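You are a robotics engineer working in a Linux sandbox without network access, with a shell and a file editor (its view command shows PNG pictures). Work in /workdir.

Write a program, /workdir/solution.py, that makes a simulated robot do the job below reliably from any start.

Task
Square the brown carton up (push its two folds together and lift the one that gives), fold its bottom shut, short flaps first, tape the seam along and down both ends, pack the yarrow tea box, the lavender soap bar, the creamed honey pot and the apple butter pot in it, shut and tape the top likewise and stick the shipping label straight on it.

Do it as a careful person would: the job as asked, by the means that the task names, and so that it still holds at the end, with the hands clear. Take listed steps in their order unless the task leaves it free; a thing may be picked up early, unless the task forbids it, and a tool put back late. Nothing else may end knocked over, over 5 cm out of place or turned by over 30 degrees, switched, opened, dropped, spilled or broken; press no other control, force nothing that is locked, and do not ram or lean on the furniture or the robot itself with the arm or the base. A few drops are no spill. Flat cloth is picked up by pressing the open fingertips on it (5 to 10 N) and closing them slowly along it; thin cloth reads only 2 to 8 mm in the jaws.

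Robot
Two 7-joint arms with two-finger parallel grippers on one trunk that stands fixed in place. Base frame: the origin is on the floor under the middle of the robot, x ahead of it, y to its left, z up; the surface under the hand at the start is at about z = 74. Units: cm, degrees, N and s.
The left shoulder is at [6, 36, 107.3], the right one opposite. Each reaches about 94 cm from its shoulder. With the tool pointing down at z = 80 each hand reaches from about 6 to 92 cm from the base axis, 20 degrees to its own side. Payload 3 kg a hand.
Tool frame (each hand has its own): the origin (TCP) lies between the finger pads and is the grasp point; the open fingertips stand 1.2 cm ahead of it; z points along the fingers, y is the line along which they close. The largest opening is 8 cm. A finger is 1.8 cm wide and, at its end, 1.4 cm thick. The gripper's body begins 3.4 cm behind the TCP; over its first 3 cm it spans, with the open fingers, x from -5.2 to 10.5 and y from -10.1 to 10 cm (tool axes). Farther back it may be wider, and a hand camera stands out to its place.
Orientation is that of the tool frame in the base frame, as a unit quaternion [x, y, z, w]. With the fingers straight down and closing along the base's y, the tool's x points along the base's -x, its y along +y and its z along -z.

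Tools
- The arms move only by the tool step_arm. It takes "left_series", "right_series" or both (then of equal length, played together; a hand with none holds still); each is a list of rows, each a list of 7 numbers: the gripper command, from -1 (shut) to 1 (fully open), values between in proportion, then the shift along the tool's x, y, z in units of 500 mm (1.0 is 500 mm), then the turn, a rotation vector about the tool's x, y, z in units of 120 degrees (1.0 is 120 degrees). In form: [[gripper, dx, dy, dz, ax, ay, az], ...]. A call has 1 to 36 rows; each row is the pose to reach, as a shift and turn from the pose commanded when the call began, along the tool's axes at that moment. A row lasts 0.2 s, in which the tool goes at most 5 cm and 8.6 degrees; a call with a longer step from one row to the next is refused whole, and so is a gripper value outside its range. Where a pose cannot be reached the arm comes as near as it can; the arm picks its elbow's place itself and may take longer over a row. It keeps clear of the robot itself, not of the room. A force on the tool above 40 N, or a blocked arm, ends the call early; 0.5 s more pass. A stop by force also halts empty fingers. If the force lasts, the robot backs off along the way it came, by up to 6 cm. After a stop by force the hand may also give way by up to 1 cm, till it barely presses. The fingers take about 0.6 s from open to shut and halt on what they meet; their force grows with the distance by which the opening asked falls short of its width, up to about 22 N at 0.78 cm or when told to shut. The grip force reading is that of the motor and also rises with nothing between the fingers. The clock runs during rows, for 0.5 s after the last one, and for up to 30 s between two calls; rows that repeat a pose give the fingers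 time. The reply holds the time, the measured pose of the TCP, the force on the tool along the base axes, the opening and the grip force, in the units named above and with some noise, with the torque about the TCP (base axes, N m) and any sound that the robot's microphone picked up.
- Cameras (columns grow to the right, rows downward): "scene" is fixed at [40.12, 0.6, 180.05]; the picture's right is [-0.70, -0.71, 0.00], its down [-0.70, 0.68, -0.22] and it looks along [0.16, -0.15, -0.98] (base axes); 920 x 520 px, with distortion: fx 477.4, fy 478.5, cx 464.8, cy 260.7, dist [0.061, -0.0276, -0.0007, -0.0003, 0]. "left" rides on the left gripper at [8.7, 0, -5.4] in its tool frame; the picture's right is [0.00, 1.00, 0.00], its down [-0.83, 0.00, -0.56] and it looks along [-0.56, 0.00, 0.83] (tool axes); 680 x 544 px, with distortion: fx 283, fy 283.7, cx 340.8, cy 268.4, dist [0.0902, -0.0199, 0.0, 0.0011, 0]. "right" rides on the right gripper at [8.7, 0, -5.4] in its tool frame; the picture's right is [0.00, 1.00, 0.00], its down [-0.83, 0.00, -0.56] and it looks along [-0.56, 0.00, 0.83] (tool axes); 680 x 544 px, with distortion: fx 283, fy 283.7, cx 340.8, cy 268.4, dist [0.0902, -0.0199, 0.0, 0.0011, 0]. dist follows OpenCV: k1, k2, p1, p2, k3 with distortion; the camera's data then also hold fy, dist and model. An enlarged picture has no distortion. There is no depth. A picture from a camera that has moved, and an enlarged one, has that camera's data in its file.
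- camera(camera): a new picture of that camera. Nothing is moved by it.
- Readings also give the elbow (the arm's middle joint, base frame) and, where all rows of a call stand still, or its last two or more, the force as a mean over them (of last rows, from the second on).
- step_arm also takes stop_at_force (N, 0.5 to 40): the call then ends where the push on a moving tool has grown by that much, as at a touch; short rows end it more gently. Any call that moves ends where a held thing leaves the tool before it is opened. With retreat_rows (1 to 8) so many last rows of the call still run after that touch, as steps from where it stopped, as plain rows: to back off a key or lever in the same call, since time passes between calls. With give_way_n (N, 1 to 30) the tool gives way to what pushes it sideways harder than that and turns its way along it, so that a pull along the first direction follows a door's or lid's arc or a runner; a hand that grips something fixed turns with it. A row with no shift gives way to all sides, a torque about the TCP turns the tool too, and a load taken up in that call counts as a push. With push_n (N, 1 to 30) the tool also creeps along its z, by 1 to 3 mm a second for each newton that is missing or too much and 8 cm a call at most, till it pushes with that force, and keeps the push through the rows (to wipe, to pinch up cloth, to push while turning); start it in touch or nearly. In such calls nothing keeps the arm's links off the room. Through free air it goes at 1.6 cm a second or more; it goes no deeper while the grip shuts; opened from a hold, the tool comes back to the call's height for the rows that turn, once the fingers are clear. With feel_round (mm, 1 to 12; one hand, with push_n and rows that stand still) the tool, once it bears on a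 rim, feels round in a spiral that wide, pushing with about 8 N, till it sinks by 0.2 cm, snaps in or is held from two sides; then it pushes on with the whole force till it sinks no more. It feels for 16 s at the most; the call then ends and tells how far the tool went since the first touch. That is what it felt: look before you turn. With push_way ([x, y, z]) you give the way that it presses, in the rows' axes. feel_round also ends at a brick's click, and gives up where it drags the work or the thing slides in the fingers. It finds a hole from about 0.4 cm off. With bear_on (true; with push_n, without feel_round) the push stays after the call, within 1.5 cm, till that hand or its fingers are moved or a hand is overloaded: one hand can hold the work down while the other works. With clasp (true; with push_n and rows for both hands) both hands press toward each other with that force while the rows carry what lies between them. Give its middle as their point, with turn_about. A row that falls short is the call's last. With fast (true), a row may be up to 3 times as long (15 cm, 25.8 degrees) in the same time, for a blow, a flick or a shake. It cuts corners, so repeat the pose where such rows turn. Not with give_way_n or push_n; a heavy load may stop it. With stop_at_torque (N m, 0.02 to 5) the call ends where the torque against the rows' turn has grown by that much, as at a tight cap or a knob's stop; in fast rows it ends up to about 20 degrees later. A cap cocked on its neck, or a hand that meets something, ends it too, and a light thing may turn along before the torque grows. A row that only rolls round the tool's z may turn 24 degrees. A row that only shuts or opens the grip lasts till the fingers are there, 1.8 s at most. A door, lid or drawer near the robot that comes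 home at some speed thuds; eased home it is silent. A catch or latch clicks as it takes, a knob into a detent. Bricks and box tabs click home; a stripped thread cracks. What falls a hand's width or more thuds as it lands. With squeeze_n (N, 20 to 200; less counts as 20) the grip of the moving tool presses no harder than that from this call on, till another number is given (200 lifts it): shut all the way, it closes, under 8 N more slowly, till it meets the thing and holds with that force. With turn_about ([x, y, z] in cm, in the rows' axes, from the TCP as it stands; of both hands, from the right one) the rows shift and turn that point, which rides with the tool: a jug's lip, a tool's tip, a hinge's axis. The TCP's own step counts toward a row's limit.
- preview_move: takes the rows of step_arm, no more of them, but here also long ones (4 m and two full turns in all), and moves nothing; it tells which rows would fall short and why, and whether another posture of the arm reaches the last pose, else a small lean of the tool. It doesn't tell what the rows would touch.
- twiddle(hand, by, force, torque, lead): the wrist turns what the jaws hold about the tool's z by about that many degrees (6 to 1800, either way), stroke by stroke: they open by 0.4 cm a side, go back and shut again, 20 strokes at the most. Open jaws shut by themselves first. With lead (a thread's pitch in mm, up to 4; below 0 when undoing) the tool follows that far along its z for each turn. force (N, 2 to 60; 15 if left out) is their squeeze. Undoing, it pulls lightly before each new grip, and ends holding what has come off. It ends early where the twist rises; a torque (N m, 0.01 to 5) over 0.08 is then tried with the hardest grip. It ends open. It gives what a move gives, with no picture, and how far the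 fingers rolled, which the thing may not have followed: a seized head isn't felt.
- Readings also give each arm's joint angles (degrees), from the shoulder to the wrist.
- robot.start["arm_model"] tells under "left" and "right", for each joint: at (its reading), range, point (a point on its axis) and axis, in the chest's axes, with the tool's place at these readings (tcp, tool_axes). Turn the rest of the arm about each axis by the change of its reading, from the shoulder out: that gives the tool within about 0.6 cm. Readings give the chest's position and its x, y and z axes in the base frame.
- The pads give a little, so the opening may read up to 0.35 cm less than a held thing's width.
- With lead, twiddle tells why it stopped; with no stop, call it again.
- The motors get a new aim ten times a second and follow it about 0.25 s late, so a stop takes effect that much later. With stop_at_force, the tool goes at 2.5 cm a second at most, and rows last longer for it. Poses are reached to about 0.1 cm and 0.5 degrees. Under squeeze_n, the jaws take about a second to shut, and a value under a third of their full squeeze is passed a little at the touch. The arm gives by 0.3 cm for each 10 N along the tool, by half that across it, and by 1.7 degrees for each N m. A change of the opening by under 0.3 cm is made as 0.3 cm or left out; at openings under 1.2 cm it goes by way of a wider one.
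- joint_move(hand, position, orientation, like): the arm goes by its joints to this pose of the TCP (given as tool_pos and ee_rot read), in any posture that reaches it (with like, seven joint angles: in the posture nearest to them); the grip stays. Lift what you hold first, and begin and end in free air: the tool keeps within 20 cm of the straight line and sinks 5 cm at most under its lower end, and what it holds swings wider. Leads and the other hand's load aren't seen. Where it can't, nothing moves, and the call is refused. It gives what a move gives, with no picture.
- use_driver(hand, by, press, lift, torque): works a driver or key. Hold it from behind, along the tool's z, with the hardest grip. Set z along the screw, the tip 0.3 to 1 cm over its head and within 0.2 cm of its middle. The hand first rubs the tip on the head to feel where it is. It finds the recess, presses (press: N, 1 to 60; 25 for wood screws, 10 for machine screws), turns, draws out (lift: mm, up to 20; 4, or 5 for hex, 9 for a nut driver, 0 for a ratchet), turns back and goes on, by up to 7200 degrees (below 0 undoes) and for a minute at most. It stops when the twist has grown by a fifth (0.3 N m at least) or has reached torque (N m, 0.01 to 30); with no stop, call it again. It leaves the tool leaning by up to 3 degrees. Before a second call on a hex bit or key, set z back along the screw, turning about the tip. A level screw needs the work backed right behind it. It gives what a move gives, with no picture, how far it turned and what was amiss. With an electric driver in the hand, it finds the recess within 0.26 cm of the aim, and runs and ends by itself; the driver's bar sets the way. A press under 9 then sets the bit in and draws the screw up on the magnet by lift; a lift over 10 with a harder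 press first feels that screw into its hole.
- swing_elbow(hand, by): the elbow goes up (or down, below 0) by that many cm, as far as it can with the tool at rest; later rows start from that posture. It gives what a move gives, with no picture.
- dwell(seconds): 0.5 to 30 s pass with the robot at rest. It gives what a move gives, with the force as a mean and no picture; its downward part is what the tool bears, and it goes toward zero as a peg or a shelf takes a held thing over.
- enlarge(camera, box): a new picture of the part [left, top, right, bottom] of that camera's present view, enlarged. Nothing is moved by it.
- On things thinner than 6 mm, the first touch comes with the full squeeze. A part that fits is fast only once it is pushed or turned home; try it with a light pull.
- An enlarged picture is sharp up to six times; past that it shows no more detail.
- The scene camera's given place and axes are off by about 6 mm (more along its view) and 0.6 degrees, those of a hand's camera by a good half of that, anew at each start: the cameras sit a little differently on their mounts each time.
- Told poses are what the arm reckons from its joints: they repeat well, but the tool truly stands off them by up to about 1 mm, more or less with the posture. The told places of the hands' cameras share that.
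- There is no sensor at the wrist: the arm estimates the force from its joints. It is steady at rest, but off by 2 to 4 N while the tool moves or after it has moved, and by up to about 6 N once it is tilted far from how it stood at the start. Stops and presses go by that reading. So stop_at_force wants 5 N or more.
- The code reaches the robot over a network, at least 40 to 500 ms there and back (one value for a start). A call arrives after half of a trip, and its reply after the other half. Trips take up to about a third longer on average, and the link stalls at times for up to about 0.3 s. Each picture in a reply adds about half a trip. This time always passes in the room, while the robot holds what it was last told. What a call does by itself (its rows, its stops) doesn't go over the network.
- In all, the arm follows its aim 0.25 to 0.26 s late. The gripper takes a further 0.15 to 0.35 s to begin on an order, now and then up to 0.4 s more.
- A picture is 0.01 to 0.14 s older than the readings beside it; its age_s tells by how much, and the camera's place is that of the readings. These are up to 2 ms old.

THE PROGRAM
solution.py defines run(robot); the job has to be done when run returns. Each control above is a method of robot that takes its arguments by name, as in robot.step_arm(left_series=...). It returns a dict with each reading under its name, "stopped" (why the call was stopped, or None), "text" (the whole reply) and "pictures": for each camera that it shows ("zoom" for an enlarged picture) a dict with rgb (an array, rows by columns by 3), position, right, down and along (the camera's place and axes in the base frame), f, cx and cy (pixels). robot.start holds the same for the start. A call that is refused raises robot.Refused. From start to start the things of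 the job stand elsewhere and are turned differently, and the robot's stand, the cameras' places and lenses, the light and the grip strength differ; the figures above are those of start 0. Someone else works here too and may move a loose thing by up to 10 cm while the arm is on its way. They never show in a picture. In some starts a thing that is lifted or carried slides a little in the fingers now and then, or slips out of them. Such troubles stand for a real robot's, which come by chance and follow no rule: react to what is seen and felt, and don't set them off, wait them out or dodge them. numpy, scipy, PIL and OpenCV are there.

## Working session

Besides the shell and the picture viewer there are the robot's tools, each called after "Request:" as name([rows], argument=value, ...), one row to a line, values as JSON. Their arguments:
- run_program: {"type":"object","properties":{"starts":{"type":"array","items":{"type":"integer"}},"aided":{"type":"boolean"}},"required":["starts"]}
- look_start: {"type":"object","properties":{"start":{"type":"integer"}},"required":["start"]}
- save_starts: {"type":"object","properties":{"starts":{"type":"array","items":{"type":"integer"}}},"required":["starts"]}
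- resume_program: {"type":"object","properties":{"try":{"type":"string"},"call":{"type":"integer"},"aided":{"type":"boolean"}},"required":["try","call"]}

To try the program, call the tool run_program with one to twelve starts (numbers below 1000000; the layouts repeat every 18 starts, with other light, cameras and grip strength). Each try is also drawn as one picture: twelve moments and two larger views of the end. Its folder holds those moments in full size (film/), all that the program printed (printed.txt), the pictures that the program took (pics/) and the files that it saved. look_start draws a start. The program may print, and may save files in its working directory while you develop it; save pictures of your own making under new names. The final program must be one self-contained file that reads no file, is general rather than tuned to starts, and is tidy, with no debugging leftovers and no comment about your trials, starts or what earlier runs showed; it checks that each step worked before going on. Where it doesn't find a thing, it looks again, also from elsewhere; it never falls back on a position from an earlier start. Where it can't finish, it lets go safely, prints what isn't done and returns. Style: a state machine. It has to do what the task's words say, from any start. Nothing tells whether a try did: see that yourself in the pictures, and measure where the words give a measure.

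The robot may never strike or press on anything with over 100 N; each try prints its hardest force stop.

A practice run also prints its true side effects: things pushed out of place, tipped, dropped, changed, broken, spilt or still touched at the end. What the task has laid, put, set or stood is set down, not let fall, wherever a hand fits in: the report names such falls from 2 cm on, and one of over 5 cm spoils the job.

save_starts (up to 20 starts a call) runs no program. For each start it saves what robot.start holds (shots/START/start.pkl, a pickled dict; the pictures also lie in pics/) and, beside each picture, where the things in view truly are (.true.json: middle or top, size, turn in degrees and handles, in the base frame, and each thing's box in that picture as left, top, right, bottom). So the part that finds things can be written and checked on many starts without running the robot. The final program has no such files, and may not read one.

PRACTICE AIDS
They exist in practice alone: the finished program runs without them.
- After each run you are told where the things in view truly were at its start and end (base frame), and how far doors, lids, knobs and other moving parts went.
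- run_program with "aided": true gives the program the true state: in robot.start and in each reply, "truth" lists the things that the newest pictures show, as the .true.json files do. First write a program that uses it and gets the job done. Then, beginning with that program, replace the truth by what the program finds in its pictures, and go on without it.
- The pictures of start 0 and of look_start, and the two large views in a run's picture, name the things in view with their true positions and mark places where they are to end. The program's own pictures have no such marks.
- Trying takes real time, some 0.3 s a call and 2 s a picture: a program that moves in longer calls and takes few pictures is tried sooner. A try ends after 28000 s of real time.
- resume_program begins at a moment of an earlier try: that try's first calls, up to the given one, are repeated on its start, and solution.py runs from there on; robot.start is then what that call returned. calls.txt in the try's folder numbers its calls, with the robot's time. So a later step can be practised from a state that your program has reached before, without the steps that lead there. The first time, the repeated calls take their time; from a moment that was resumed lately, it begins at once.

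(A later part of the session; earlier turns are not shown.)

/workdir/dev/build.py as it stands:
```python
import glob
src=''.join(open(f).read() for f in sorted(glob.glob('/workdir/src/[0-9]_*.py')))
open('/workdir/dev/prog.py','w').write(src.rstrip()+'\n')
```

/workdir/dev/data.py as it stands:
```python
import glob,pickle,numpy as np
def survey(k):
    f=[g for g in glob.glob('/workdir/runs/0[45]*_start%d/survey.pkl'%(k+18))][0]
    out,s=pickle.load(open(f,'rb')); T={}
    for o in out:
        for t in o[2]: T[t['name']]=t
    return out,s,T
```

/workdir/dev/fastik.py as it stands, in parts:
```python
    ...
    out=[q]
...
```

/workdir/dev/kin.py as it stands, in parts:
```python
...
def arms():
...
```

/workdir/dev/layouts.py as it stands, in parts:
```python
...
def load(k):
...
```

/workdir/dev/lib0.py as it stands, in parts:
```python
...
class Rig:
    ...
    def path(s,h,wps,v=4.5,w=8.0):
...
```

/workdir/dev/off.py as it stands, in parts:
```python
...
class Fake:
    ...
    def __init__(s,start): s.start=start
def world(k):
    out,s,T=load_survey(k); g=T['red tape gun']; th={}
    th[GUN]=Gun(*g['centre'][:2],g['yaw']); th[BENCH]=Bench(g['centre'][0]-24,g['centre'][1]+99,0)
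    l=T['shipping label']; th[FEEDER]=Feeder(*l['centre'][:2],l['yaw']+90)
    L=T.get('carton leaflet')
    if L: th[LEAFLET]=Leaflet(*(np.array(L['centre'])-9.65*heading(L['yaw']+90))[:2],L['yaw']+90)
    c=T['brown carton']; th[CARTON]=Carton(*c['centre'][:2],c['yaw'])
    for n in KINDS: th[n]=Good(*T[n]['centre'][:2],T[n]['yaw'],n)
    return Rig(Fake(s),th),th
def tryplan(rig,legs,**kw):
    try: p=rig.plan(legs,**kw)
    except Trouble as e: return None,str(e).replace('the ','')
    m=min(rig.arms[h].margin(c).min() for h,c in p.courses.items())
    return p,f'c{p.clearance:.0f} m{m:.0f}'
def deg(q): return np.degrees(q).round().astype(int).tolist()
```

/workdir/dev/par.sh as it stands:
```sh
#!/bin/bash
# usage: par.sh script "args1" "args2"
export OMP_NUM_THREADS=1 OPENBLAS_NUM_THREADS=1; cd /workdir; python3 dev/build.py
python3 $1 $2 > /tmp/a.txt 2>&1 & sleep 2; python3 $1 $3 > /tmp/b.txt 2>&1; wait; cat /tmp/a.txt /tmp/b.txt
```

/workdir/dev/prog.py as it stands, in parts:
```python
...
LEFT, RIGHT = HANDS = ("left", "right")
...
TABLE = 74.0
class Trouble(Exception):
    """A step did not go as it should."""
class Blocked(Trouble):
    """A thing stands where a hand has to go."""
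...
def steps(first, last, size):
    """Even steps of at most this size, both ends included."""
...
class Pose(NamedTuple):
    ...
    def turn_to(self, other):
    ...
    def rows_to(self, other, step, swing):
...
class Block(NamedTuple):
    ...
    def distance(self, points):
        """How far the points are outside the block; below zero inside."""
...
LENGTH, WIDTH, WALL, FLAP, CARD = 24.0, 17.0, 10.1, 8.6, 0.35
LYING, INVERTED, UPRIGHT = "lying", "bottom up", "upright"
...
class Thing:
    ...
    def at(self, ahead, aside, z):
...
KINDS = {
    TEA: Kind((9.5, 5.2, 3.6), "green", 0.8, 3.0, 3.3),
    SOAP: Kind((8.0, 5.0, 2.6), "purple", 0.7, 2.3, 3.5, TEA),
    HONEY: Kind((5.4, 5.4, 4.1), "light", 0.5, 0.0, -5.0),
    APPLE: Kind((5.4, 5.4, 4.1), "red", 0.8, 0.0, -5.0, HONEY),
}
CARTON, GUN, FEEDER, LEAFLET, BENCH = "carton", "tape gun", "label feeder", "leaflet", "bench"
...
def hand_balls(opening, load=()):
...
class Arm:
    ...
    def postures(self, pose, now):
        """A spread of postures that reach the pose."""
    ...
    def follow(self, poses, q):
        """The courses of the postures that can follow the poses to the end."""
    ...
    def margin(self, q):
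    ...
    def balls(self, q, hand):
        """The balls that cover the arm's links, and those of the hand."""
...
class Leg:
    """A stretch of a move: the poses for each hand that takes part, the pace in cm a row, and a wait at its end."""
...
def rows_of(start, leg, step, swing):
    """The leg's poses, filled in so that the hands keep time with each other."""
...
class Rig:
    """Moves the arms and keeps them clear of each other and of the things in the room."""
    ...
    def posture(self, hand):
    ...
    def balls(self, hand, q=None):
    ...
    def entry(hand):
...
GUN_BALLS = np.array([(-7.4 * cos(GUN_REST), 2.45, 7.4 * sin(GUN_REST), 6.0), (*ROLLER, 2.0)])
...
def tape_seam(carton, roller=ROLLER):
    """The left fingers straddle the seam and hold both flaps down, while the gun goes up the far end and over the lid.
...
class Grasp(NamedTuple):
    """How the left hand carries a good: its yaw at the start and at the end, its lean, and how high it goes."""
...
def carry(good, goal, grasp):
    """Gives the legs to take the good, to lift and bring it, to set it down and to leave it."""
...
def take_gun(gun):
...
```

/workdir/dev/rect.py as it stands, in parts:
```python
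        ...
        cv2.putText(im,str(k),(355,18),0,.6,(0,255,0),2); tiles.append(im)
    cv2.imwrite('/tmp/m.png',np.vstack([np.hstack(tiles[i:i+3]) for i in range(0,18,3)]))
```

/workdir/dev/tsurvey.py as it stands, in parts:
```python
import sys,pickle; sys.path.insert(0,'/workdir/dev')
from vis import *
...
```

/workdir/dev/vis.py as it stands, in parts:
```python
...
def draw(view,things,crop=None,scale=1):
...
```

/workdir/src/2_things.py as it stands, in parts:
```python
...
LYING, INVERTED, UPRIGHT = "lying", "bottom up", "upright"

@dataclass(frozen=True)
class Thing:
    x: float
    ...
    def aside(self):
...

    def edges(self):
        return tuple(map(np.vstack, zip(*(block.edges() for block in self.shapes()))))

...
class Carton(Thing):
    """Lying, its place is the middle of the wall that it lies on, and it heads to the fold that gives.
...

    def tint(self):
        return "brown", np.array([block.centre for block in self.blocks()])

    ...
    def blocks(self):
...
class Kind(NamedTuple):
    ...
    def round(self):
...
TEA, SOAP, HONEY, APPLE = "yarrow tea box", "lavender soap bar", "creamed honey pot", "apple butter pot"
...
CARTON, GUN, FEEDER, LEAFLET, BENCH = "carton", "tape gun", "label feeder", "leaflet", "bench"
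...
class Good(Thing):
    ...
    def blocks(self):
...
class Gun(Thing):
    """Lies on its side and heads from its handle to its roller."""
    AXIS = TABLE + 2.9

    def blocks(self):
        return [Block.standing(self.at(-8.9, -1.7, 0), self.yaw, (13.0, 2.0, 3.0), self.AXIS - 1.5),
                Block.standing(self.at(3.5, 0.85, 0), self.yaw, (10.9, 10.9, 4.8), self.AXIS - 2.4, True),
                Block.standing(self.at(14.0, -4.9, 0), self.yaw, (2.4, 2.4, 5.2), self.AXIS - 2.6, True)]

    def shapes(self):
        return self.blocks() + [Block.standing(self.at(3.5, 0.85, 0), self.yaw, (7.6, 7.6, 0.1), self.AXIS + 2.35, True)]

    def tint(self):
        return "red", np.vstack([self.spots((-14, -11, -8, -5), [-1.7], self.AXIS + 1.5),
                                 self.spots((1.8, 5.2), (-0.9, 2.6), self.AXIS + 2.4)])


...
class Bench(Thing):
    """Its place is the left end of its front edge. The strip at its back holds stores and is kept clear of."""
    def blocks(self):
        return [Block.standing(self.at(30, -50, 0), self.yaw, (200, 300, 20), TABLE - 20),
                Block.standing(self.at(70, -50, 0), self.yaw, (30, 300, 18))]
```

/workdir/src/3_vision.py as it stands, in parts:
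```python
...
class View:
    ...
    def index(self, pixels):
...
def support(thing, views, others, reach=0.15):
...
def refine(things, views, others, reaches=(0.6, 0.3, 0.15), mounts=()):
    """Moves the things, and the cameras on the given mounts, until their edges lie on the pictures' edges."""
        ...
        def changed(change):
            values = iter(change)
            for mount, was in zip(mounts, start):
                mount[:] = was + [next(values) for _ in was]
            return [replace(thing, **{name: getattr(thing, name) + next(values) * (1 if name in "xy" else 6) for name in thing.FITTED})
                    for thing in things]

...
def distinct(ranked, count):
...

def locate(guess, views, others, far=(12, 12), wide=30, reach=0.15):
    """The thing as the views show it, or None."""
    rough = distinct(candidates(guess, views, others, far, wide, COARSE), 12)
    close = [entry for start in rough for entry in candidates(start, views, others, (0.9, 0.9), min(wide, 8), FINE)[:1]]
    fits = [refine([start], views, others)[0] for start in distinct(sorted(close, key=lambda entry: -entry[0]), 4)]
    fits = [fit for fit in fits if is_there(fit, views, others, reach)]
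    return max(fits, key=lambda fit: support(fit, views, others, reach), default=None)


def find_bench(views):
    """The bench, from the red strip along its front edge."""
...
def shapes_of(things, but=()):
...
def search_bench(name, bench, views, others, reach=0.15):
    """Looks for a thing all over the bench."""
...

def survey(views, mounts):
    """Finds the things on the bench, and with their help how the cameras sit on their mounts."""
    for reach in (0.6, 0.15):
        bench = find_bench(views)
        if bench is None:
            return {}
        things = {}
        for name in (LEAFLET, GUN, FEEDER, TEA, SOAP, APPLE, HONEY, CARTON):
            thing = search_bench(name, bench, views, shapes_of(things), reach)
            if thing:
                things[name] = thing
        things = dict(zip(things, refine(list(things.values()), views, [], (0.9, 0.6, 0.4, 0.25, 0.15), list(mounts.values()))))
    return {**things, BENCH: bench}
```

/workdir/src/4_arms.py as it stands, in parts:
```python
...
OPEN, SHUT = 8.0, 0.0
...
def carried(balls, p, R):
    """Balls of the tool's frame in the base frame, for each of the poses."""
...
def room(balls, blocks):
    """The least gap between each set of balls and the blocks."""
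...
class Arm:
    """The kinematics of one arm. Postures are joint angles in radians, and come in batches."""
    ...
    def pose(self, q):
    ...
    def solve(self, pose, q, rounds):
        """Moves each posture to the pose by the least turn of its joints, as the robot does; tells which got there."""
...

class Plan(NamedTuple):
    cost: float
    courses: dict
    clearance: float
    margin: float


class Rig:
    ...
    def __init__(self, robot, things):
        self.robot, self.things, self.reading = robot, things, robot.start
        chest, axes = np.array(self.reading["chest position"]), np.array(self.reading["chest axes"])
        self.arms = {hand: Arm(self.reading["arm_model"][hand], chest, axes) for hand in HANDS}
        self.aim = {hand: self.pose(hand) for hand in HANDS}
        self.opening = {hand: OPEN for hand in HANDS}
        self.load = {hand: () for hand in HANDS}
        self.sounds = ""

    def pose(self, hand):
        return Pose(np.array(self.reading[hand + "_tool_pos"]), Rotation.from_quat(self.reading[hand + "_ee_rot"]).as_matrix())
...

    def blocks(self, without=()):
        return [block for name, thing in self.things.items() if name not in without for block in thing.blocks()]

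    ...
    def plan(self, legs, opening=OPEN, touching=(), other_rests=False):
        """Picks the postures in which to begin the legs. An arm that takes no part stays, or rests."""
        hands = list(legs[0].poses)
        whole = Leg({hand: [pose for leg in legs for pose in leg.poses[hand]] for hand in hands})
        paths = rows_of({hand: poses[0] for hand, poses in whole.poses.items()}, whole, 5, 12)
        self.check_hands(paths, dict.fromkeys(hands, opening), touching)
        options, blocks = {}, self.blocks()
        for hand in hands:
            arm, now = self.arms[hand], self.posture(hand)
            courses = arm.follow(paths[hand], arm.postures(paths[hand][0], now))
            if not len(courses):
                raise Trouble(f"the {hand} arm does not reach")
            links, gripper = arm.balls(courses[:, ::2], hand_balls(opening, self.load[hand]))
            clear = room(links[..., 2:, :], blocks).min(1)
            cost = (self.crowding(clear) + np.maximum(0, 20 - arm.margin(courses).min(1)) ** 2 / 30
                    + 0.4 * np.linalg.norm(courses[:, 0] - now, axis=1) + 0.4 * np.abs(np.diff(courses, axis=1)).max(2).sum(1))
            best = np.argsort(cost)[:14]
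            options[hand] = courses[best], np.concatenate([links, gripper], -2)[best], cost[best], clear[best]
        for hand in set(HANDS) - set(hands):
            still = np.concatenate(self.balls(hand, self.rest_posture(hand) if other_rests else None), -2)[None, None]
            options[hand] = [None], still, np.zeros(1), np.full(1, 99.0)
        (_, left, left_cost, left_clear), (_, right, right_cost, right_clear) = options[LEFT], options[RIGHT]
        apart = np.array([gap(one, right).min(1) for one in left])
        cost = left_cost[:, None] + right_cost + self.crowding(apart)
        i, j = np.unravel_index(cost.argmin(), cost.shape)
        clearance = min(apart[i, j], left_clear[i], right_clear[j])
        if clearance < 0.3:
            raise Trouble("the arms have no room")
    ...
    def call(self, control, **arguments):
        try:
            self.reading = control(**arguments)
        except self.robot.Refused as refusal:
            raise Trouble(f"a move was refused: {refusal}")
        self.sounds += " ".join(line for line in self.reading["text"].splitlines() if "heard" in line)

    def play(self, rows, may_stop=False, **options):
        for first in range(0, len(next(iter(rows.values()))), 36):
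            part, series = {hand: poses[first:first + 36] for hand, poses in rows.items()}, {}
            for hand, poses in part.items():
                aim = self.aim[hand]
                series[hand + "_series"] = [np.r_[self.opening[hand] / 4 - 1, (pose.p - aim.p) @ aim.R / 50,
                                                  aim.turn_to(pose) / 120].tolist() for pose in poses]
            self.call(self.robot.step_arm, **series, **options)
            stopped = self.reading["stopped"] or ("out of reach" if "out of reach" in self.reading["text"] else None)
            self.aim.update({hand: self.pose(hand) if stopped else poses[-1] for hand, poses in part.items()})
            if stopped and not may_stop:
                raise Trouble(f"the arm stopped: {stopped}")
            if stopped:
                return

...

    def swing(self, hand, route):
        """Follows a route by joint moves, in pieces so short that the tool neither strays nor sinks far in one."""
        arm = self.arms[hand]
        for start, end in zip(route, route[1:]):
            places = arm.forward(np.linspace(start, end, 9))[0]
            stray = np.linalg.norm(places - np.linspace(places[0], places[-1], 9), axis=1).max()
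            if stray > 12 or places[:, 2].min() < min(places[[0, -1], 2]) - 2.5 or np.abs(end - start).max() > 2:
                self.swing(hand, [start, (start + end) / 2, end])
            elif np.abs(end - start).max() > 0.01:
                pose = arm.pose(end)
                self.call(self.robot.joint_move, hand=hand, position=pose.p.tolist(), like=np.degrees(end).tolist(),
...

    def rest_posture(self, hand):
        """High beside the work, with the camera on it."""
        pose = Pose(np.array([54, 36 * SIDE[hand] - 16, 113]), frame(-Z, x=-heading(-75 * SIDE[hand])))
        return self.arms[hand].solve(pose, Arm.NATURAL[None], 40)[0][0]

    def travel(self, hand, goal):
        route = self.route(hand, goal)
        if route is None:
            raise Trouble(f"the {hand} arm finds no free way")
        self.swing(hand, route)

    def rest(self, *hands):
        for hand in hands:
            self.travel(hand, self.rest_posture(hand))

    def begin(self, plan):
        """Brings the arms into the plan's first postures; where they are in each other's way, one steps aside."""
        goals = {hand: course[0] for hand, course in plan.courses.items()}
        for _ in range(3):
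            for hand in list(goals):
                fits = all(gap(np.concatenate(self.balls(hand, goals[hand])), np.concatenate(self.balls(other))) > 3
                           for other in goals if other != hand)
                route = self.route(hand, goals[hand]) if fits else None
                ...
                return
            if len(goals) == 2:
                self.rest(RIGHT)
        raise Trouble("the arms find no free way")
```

```bash
cd /workdir; mkdir -p dev/worlds; cp /tmp/world*.pkl dev/worlds/
python3 - <<'E'
s=open('dev/off.py').read()
a=s.index("def world(k)"); b=s.index("def tryplan")
s=s[:a]+'''def world(k):
    import pickle
    out,s,T=load_survey(k); th=pickle.load(open(f'/workdir/dev/worlds/world{k}.pkl','rb'))[0]; g=T['red tape gun']
    th[BENCH]=Bench(g['centre'][0]-23.6,g['centre'][1]+99,0)
    return Rig(Fake(s),th),th
'''+s[b:]
open('dev/off.py','w').write(s)
s=open('src/2_things.py').read()
s=s.replace("    AXIS = TABLE + 2.9\n","    AXIS, PLAIN = TABLE + 2.9, 0.42\n")
open('src/2_things.py','w').write(s)
E
cat > /tmp/t.py <<'E'
import sys; sys.path.insert(0,'/workdir/dev')
from off import *
tiles=[]
for k in range(18):
    rig,th=world(k); S=3; im=np.full((230,400,3),255,np.uint8)
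    px=lambda p:(int((48-p[1])*S),int((105-p[0])*S))
    for x in range(30,101,10): cv2.line(im,px((x,48)),px((x,-90)),(225,225,225) if x!=60 else (160,160,160))
    for y in range(-80,41,10): cv2.line(im,px((28,y)),px((105,y)),(225,225,225) if y else (160,160,160))
    for n,t in th.items():
        if n==BENCH: cv2.polylines(im,[np.array([px((t.x,-90)),px((t.x,t.y)),px((105,t.y))])],False,(0,0,255)); continue
        col={TEA:(0,160,0),SOAP:(200,0,200),HONEY:(0,190,220),APPLE:(0,0,255),CARTON:(60,120,170)}.get(n,(0,0,0))
        for p in t.edges()[0]: cv2.circle(im,px(p),1,col,-1)
    cv2.putText(im,str(k),(365,20),0,.7,(255,0,0),2); tiles.append(im)
cv2.imwrite('/tmp/m.png',np.vstack([np.hstack(tiles[i:i+3]) for i in range(0,18,3)]))
E
python3 /tmp/t.py
```

```text
(no output)
```

View /tmp/m.png

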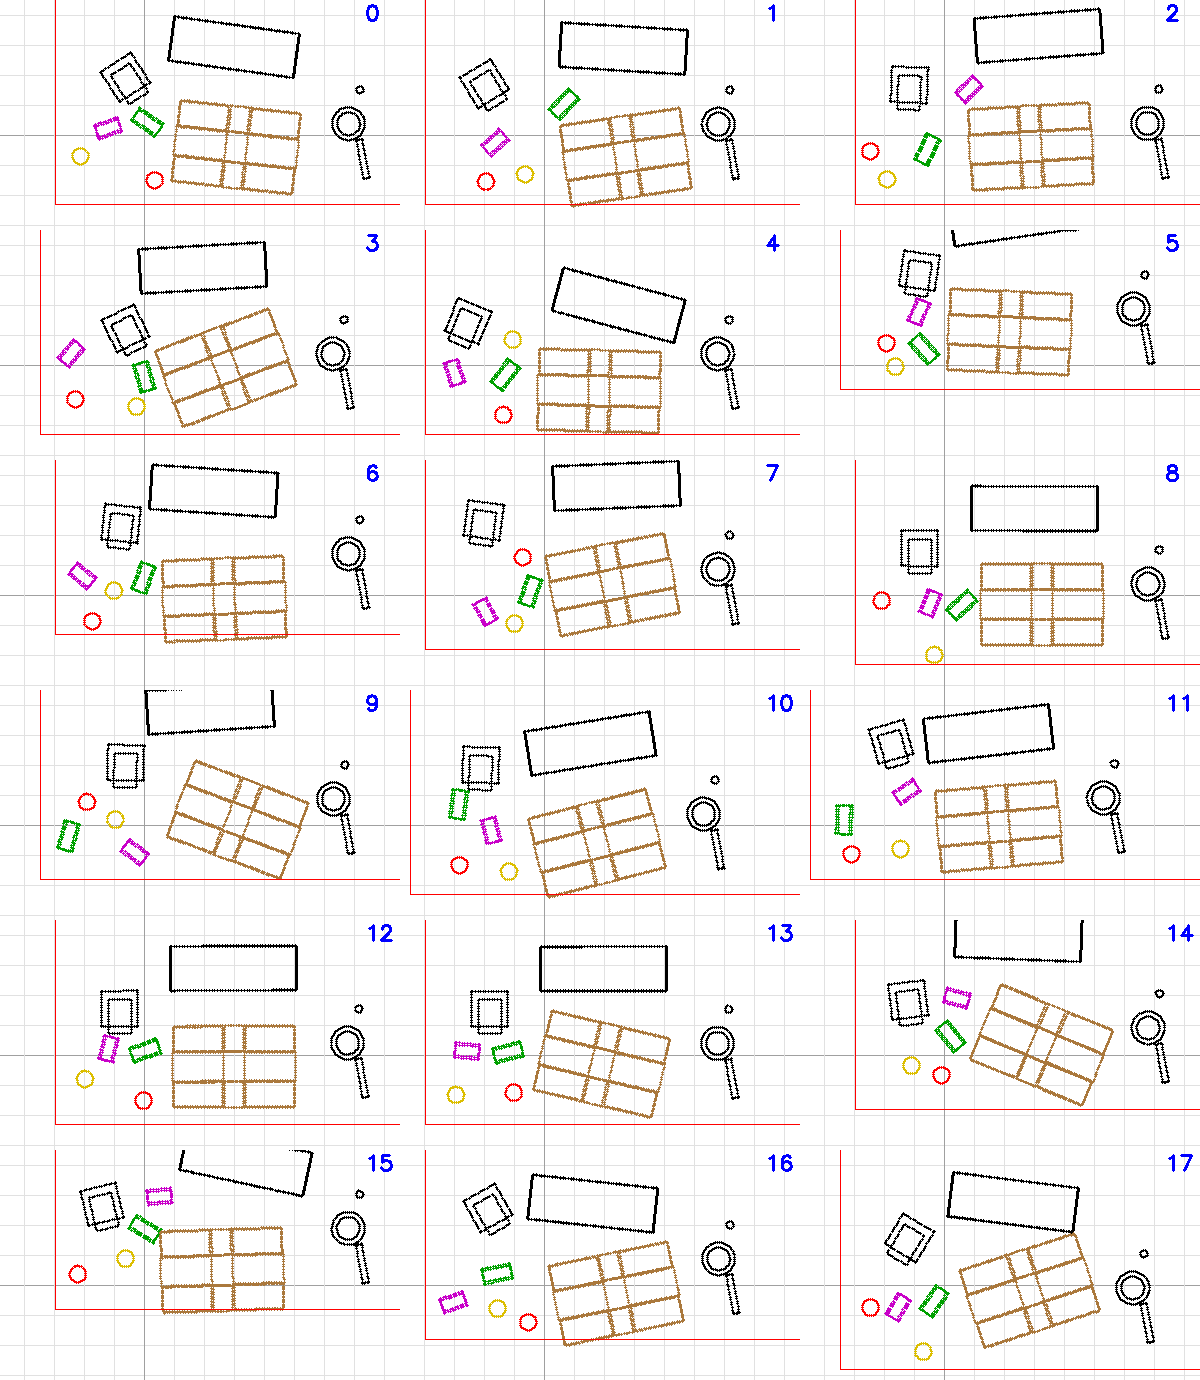

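```bash
cd /workdir; cat > /tmp/t.py <<'E'
import sys; sys.path.insert(0,'/workdir/dev')
from off import *
rig,th=world(11)
for n in list(KINDS)+[LEAFLET,FEEDER,GUN,CARTON]: th.pop(n,0)
def goal_of(c,n):
    k=KINDS[n]; foot=TABLE+CARD+(KINDS[k.rests_on].size[2] if k.rests_on else 0)
    return Good(*c.at(0,k.aside,0)[:2],c.yaw+90,n,foot)
for x,y,yaw in ((50,-26,60),(56,-24,60),(63,-15,50),(56,-20,20),(63,-15,20),(52,-24,20)):
    c=th[CARTON]=Carton(x,y,yaw,UPRIGHT,90,-70,0,-70,0)
    for n in (TEA,HONEY):
        row=[]
        for lean in (10,16,22):
            g=goal_of(c,n); gr=Grasp(yaw-270,yaw-270,lean,24); legs=carry(g,g,gr)[2]
            path=rows_of({LEFT:legs[0].poses[LEFT][0]},Leg({LEFT:[p for l in legs for p in l.poses[LEFT]]}),3,10)[LEFT]
            arm=rig.arms[LEFT]; C=arm.follow(path,arm.postures(path[0],rig.posture(LEFT)))
            if not len(C): row.append('-'); continue
            links,gp=arm.balls(C,hand_balls(6.5)); D=np.array([(b.distance(links[...,:3])-links[...,3]) for b in c.blocks()])
            best=D.min((0,2,3)).argmax(); d=D[:,best].min(1); bi,li=np.unravel_index(d.argmin(),d.shape)
            G=np.array([(b.distance(gp[best,:,:,:3])-gp[best,:,:,3]) for b in c.blocks()]).min(1); gb,gi=np.unravel_index(G.argmin(),G.shape)
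            row.append(f'link{li} blk{bi} {d.min():.1f} m{arm.margin(C[best]).min():.0f} hand{gi} blk{gb} {G.min():.1f}')
        print(x,y,yaw,n[:6],row)
E
python3 /tmp/t.py
```

```text
50 -26 60 yarrow ['link13 blk4 2.1 m23 hand15 blk0 -0.8', 'link13 blk7 1.5 m27 hand15 blk0 0.4', 'link13 blk7 -0.4 m25 hand14 blk6 0.2']
50 -26 60 creame ['link13 blk4 1.1 m23 hand15 blk1 -1.9', 'link13 blk4 1.0 m22 hand15 blk1 -0.8', 'link13 blk4 1.3 m21 hand15 blk1 0.2']
56 -24 60 yarrow ['link13 blk4 2.9 m27 hand15 blk0 -0.8', 'link13 blk7 1.5 m26 hand15 blk0 0.4', 'link12 blk7 -0.3 m17 hand14 blk6 0.2']
56 -24 60 creame ['link13 blk4 0.8 m11 hand15 blk1 -1.9', 'link13 blk4 1.0 m19 hand15 blk1 -0.8', 'link13 blk4 1.4 m20 hand15 blk1 0.2']
63 -15 50 yarrow ['link13 blk4 2.8 m30 hand15 blk0 -0.8', 'link12 blk7 1.5 m31 hand15 blk0 0.4', 'link12 blk7 -0.4 m31 hand14 blk6 0.2']
63 -15 50 creame ['link13 blk4 2.0 m30 hand15 blk1 -1.9', 'link13 blk4 1.4 m31 hand15 blk1 -0.8', 'link13 blk4 1.2 m31 hand15 blk1 0.2']
56 -20 20 yarrow ['link12 blk10 2.4 m21 hand15 blk0 -0.8', 'link13 blk7 1.5 m22 hand15 blk0 0.4', 'link13 blk7 -0.3 m22 hand14 blk6 0.2']
56 -20 20 creame ['link12 blk10 2.1 m19 hand15 blk1 -1.9', 'link13 blk4 1.3 m20 hand15 blk1 -0.8', 'link12 blk10 1.0 m22 hand15 blk1 0.2']
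63 -15 20 yarrow ['link12 blk10 2.8 m8 hand15 blk0 -0.8', 'link13 blk7 1.6 m17 hand15 blk0 0.4', 'link12 blk7 -0.3 m16 hand14 blk6 0.2']
63 -15 20 creame ['link12 blk10 1.3 m7 hand15 blk1 -1.9', 'link12 blk10 0.9 m6 hand15 blk1 -0.8', 'link12 blk10 1.1 m5 hand15 blk1 0.2']
52 -24 20 yarrow ['link13 blk4 2.7 m26 hand15 blk0 -0.8', 'link12 blk7 1.4 m27 hand15 blk0 0.4', 'link12 blk7 -0.4 m28 hand14 blk6 0.2']
52 -24 20 creame ['link13 blk4 1.9 m20 hand15 blk1 -1.9', 'link12 blk10 1.5 m26 hand15 blk1 -0.8', 'link13 blk4 1.4 m27 hand15 blk1 0.2']
```

```bash
cd /workdir; grep -n "def truth" -A14 dev/lib0.py | head -50; grep -n "def angles" -A8 dev/lib0.py; python3 - <<'E'
import pickle,glob
print(sorted(glob.glob('/workdir/runs/04[23]_start11/*.pkl'))[:12])
f=sorted(glob.glob('/workdir/runs/043_start11/*.pkl'))[0]
d=pickle.load(open(f,'rb')); print(type(d), [type(x) for x in d] if isinstance(d,(tuple,list)) else d.keys())
T=d[1] if isinstance(d,(tuple,list)) else d.get('truth')
for t in (T.values() if isinstance(T,dict) else T or []):
    if 'carton' in t['name']: print({k:v for k,v in t.items() if k not in('box','handles','moves','shut_open')})
E
sed -n '306,362p' runs/045_start11/calls.txt | cut -c1-110 | grep -n -i "joint\|squeeze" | head
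```

```text
80:def truth(g): return {t['name']:t for t in g.last.get('truth',[])}
81-def angles(g):
82-    return ' '.join(f"{n.replace('brown carton ','').replace(' flap','').replace('bottom','B').replace('top','T').replace(' ','')}={t['now']:.0f}" for n,t in sorted(truth(g).items()) if 'now' in t)
83-Z=np.array([0,0,1.])
84-def carton(g):
85-    T=truth(g); c=np.array(T['brown carton']['centre']); yaw=T['brown carton']['yaw']
86-    e=rot(Z,yaw)@[1,0,0]; return c,e,np.cross(Z,e)
87-def hold(g,hands=('left','right'),n=3):
88-    return g.play({h:[g.cmd[h]]*n for h in hands})
89-def FF(g): return f"FL {g.last['left_ft_force']} FR {g.last['right_ft_force']}"
90-
91-def r1(v): return np.round(np.asarray(v,float),1).tolist()
92-def both(g,L,R,grip=None,v=4.5,w=8.0,**kw):
93-    a=g.path('left',L,v,w); b=g.path('right',R,v,w)
94-    return g.play({'left':a,'right':b},grip=grip,**kw)
81:def angles(g):
82-    return ' '.join(f"{n.replace('brown carton ','').replace(' flap','').replace('bottom','B').replace('top','T').replace(' ','')}={t['now']:.0f}" for n,t in sorted(truth(g).items()) if 'now' in t)
83-Z=np.array([0,0,1.])
84-def carton(g):
85-    T=truth(g); c=np.array(T['brown carton']['centre']); yaw=T['brown carton']['yaw']
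86-    e=rot(Z,yaw)@[1,0,0]; return c,e,np.cross(Z,e)
87-def hold(g,hands=('left','right'),n=3):
88-    return g.play({h:[g.cmd[h]]*n for h in hands})
89-def FF(g): return f"FL {g.last['left_ft_force']} FR {g.last['right_ft_force']}"
['/workdir/runs/042_start11/h_appl.pkl', '/workdir/runs/042_start11/h_crea.pkl', '/workdir/runs/042_start11/h_lave.pkl', '/workdir/runs/042_start11/h_yarr.pkl', '/workdir/runs/042_start11/p_appl.pkl', '/workdir/runs/042_start11/p_crea.pkl', '/workdir/runs/042_start11/p_lave.pkl', '/workdir/runs/042_start11/p_yarr.pkl', '/workdir/runs/043_start11/l0.pkl', '/workdir/runs/043_start11/r0.pkl']
<class 'dict'> dict_keys(['position', 'right', 'down', 'along', 'f', 'cx', 'cy', 'fy', 'dist', 'model', 'age_s'])
2:307 624.1 s joint_move
13:318 642.6 s joint_move
14:319 645.0 s joint_move
31:336 671.3 s joint_move
48:353 708.9 s joint_move
```

```bash
cd /workdir; cat > /tmp/t.py <<'E'
import sys; sys.path.insert(0,'/workdir/dev')
from off import *
for k,(x,y) in ((11,(58,-20)),(0,(52,-25)),(15,(63,-18)),(17,(50,-24))):
    rig,th=world(k); c=Carton(x,y,20,INVERTED,90,45,90,45,90)
    a,b=take_gun(th[GUN]); legs=a+b+list(tape_seam(c).values())
    poses=[p for l in legs for p in l.poses[RIGHT]]; path=rows_of({RIGHT:poses[0]},Leg({RIGHT:poses}),5,12)[RIGHT]
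    arm=rig.arms[RIGHT]; C=arm.follow(path,arm.postures(path[0],rig.posture(RIGHT)))
    print(k,len(C),[(round(arm.margin(c_).min()),deg(c_[0]),deg(c_[-1])) for c_ in sorted(C,key=lambda c_:-arm.margin(c_).min())[:2]])
    for n in list(KINDS)+[GUN]: th.pop(n)
    th[CARTON]=c; rig.load[RIGHT]=(GUN_BALLS,)
    p,m=tryplan(rig,list(tape_seam(c).values()),opening=5,touching=(CARTON,)); print('   ',m,p and (deg(p.courses[RIGHT][0]),deg(p.courses[LEFT][0])))
E
python3 /tmp/t.py
```

```text
11 14 [(15, [49, 61, -81, 119, 84, 66, -80], [104, 40, -135, 141, 70, 133, 15]), (15, [-64, 24, 42, 125, -16, 25, -23], [-76, -39, 45, 141, 69, 133, 15])]
    c3 m15 ([-39, 41, 58, 82, 39, 80, 62], [51, 32, 11, 71, -29, 76, 88])
0 10 [(12, [-80, 30, 45, 118, -17, 31, -38], [-81, -42, 38, 145, 56, 141, 4]), (12, [100, -30, -135, 118, -17, 31, -38], [99, 42, -142, 145, 56, 141, 4])]
    c3 m12 ([-56, 32, 66, 98, 42, 82, 56], [69, 36, -5, 64, -19, 79, 88])
15 7 [(21, [-53, 45, 29, 86, -14, 43, -34], [-64, -27, 43, 136, 71, 119, 21]), (20, [-42, 42, 15, 86, 0, 42, -42], [-42, -21, 25, 137, 66, 110, 25])]
    c3 m20 ([-16, 44, 32, 62, 49, 89, 63], [33, 39, 35, 66, -44, 80, 89])
17 7 [(8, [-74, 16, 39, 133, 3, 24, -51], [-76, -45, 33, 148, 55, 141, 5]), (7, [-60, 13, 25, 133, 12, 25, -57], [-60, -40, 21, 149, 54, 132, 12])]
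    c3 m8 ([-47, 20, 51, 102, 54, 88, 50], [71, 31, -6, 71, -19, 76, 90])
```

```bash
cd /workdir; python3 - <<'E'
s=open('src/4_arms.py').read()
a=s.index("    def blocks(self, without=()):"); b=s.index("        options, blocks = {}, self.blocks()")
s=s[:a]+'''    def blocks(self, carton=None):
        return [block for name, thing in self.things.items() for block in (carton if name == CARTON and carton else thing).blocks()]

    # ---- planning

    def in_way(self, legs, opening, touching=()):
        """The names of the things that the grippers would meet, besides those that they are meant to touch."""
        balls = np.concatenate([carried(hand_balls(opening, self.load[hand]), *map(np.array, zip(*path))).reshape(-1, 4)
                                for hand, path in paths_of(legs, 2.5).items()])
        return [name for name, thing in self.things.items() if name not in touching and room(balls, thing.blocks()) < 0.15]

    def plan(self, legs, opening=OPEN, touching=(), carton=None):
        """Picks the postures in which to begin the legs, with the carton as it is or as given. An arm that takes no part rests."""
        for name in self.in_way(legs, opening, touching):
            raise Blocked(name)
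        paths = paths_of(legs, 5)
        hands = list(paths)
'''+s[b:]
s=s.replace("options, blocks = {}, self.blocks()","options, blocks = {}, self.blocks(carton)")
s=s.replace("self.rest_posture(hand) if other_rests else None","self.rest_posture(hand)")
s=s.replace('''class Plan(NamedTuple):''','''def paths_of(legs, step):
    whole = Leg({hand: [pose for leg in legs for pose in leg.poses[hand]] for hand in legs[0].poses})
    return rows_of({hand: poses[0] for hand, poses in whole.poses.items()}, whole, step, 2.4 * step)


class Plan(NamedTuple):''')
s=s.replace('''        self.sounds = ""

''','''        self.sounds, self.trail = "", []

''')
a=s.index("    def play(self"); b=s.index("    def swing(self")
s=s[:a]+'''    def play(self, rows, **options):
        """Plays the rows, and tells why they were stopped, if they were."""
        for first in range(0, len(next(iter(rows.values()))), 36):
            part, series = {hand: [self.aim[hand]] + poses[first:first + 36] for hand, poses in rows.items()}, {}
            for hand, (aim, *poses) in part.items():
                series[hand + "_series"] = [np.r_[self.opening[hand] / 4 - 1, (pose.p - aim.p) @ aim.R / 50,
                                                  aim.turn_to(pose) / 120].tolist() for pose in poses]
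            self.call(self.robot.step_arm, **series, **options)
            stopped = self.reading["stopped"] or ("out of reach" if "out of reach" in self.reading["text"] else None)
            self.aim.update({hand: self.pose(hand) if stopped else poses[-1] for hand, poses in part.items()})
            if stopped:
                done = np.argmin(sum(np.array([self.aim[hand].rows_to(pose, 0.1, 0.5) for pose in poses]) for hand, poses in part.items()))
                part = {hand: poses[:done + 1] for hand, poses in part.items()}
            self.trail.append((part, dict(self.opening)))
            if stopped:
                return stopped
        return None

    def perform(self, *legs, **options):
        """Plays the legs in as few calls as their waits allow."""
        rows, start = {}, dict(self.aim)
        for leg in legs:
            for hand, poses in rows_of(start, leg, leg.step, leg.swing).items():
                rows[hand] = rows.get(hand, []) + poses
                start[hand] = poses[-1]
            if leg.wait or leg is legs[-1]:
                stopped, rows = self.play(rows, **options), {}
                if stopped:
                    raise Trouble(f"the arm stopped: {stopped}")
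            if leg.wait:
                self.call(self.robot.dwell, seconds=leg.wait)

    def feel(self, leg, force):
        """Plays a leg until it ends or the hand meets this force; tells whether it did."""
        return self.play(rows_of(self.aim, leg, leg.step, leg.swing), stop_at_force=force) is not None

    def grip(self, openings, **options):
        changed = {hand: opening for hand, opening in openings.items() if options or opening != self.opening[hand]}
        self.opening.update(changed)
        if changed:
            self.play({hand: [self.aim[hand]] * 4 for hand in changed}, **options)

    def back_out(self):
        """Takes the hands back the way they came, and lets go of things where they were taken."""
        for rows, openings in self.trail[::-1]:
            self.grip(openings)
            self.perform(Leg({hand: poses[::-1] for hand, poses in rows.items()}))
        self.trail = []

'''+s[b:]
s=s.replace('''        goals = {hand: course[0] for hand, course in plan.courses.items()}
        for _ in range(3):''','''        goals = {hand: plan.courses[hand][0] if hand in plan.courses else self.rest_posture(hand) for hand in HANDS}
        self.bring(goals)

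    def bring(self, goals):
        self.trail = []
        for _ in range(3):''')
s=s.replace('''    def begin(self, plan):
        """Brings the arms into the plan's first postures; where they are in each other's way, one steps aside."""
        goals = {hand: plan.courses[hand][0] if hand in plan.courses else self.rest_posture(hand) for hand in HANDS}
        self.bring(goals)

    def bring(self, goals):
''','''    def begin(self, plan):
        self.bring({hand: plan.courses[hand][0] if hand in plan.courses else self.rest_posture(hand) for hand in HANDS})

    def bring(self, goals):
        """Brings the arms into these postures; where they are in each other's way, one steps aside."""
''')
s=s.replace('''    def rest(self, *hands):
        for hand in hands:
            self.travel(hand, self.rest_posture(hand))
''','''    def rest(self):
        self.bring({hand: self.rest_posture(hand) for hand in HANDS})
''')
s=s.replace('''    def travel(self, hand, goal):
        route = self.route(hand, goal)
        if route is None:
            raise Trouble(f"the {hand} arm finds no free way")
        self.swing(hand, route)

''','')
s=s.replace('''            if len(goals) == 2:
                self.rest(RIGHT)
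''','''            for hand in goals:
                self.swing(hand, self.route(hand, self.rest_posture(hand)) or [])
''')
s=s.replace('''        return self.arms[hand].solve(pose, Arm.NATURAL[None], 40)[0][0]
''','''        return self.natural(hand, pose)
''').replace('''    def rest_posture(self, hand):''','''    def natural(self, hand, pose):
        return self.arms[hand].solve(pose, Arm.NATURAL[None], 40)[0][0]

    def rest_posture(self, hand):''')
s=s.replace("self.sounds += \" \".join","self.sounds += \" \".join")
open('src/4_arms.py','w').write(s)

s=open('src/2_things.py').read()
s=s.replace("(200, 300, 20), TABLE - 20)","(200, 300, 20), TABLE - 20.5)")
s=s.replace('''    def tint(self):
        return "brown",''','''    def variants(self, name):
        """The carton with one of its angles at each value that it can have."""
        first, last, step = (-105, 111, 6) if name != "corner" else (2, 122, 4) if self.stance == LYING else (75, 105, 5)
        return [replace(self, **{name: angle}) for angle in steps(first, last, step)]

    def tint(self):
        return "brown",''')
s=s.replace('''    def edges(self):
        return tuple''','''    def variants(self, name):
        return [self]

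    def edges(self):
        return tuple''')
s=s.replace('''@dataclass(frozen=True)
class Label(Thing):''','''class HeldGood(Good):
    FITTED = Good.FITTED + ("foot",)


@dataclass(frozen=True)
class Label(Thing):''')
open('src/2_things.py','w').write(s)

s=open('src/3_vision.py').read()
s=s.replace('(1 if name in "xy" else 6)','(1 if name in ("x", "y", "foot") else 6)')
s=s.replace('''def locate(guess''','''def settle(thing, views, others):
    """Fits the thing, from the best value of each of its own angles on."""
    for name in thing.FITTED[3:]:
        thing = max([thing, *thing.variants(name)], key=lambda variant: support(variant, views, others, 0.5))
    return refine([thing], views, others)[0]


def locate(guess''')
s=s.replace("fits = [refine([start], views, others)[0] for start in distinct(sorted(close, key=lambda entry: -entry[0]), 4)]",
 "fits = [settle(start, views, others) for start in [guess] + distinct(sorted(close, key=lambda entry: -entry[0]), 3)]")
a=s.index("def survey(views")
s=s[:a]+'''def survey(views, mounts):
    """Finds the things on the bench, and with their help how the cameras sit on their mounts."""
    things = {}
    for reach in (0.6, 0.15):
        bench, guesses, things = find_bench(views), things, {}
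        if bench is None:
            return {}
        for name in (LEAFLET, GUN, FEEDER, TEA, SOAP, APPLE, HONEY, CARTON):
            others = shapes_of(things)
            thing = (name in guesses and locate(guesses[name], views, others, (2, 2), 10)) or search_bench(name, bench, views, others, reach)
            if thing:
                things[name] = thing
        things = dict(zip(things, refine(list(things.values()), views, [], (0.9, 0.6, 0.4, 0.25, 0.15), list(mounts.values()))))
    return {**things, BENCH: bench}


'''
open('src/3_vision.py','w').write(s)
E
grep -n "def swing" -A16 src/4_arms.py | head -5; sed -n '/def natural/,$p' src/4_arms.py
```

```text
306:    def swing(self, hand, route):
307-        """Follows a route by joint moves, in pieces so short that the tool neither strays nor sinks far in one."""
308-        arm = self.arms[hand]
309-        for start, end in zip(route, route[1:]):
310-            places = arm.forward(np.linspace(start, end, 9))[0]
    def natural(self, hand, pose):
        return self.arms[hand].solve(pose, Arm.NATURAL[None], 40)[0][0]

    def rest_posture(self, hand):
        """High beside the work, with the camera on it."""
        pose = Pose(np.array([54, 36 * SIDE[hand] - 16, 113]), frame(-Z, x=-heading(-75 * SIDE[hand])))
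        return self.natural(hand, pose)

    def rest(self):
        self.bring({hand: self.rest_posture(hand) for hand in HANDS})

    def begin(self, plan):
        self.bring({hand: plan.courses[hand][0] if hand in plan.courses else self.rest_posture(hand) for hand in HANDS})

    def bring(self, goals):
        """Brings the arms into these postures; where they are in each other's way, one steps aside."""
        self.trail = []
        for _ in range(3):
            for hand in list(goals):
                fits = all(gap(np.concatenate(self.balls(hand, goals[hand])), np.concatenate(self.balls(other))) > 3
                           for other in goals if other != hand)
                route = self.route(hand, goals[hand]) if fits else None
                if route:
                    self.swing(hand, route)
                    del goals[hand]
            if not goals:
                return
            for hand in goals:
                self.swing(hand, self.route(hand, self.rest_posture(hand)) or [])
        raise Trouble("the arms find no free way")
```

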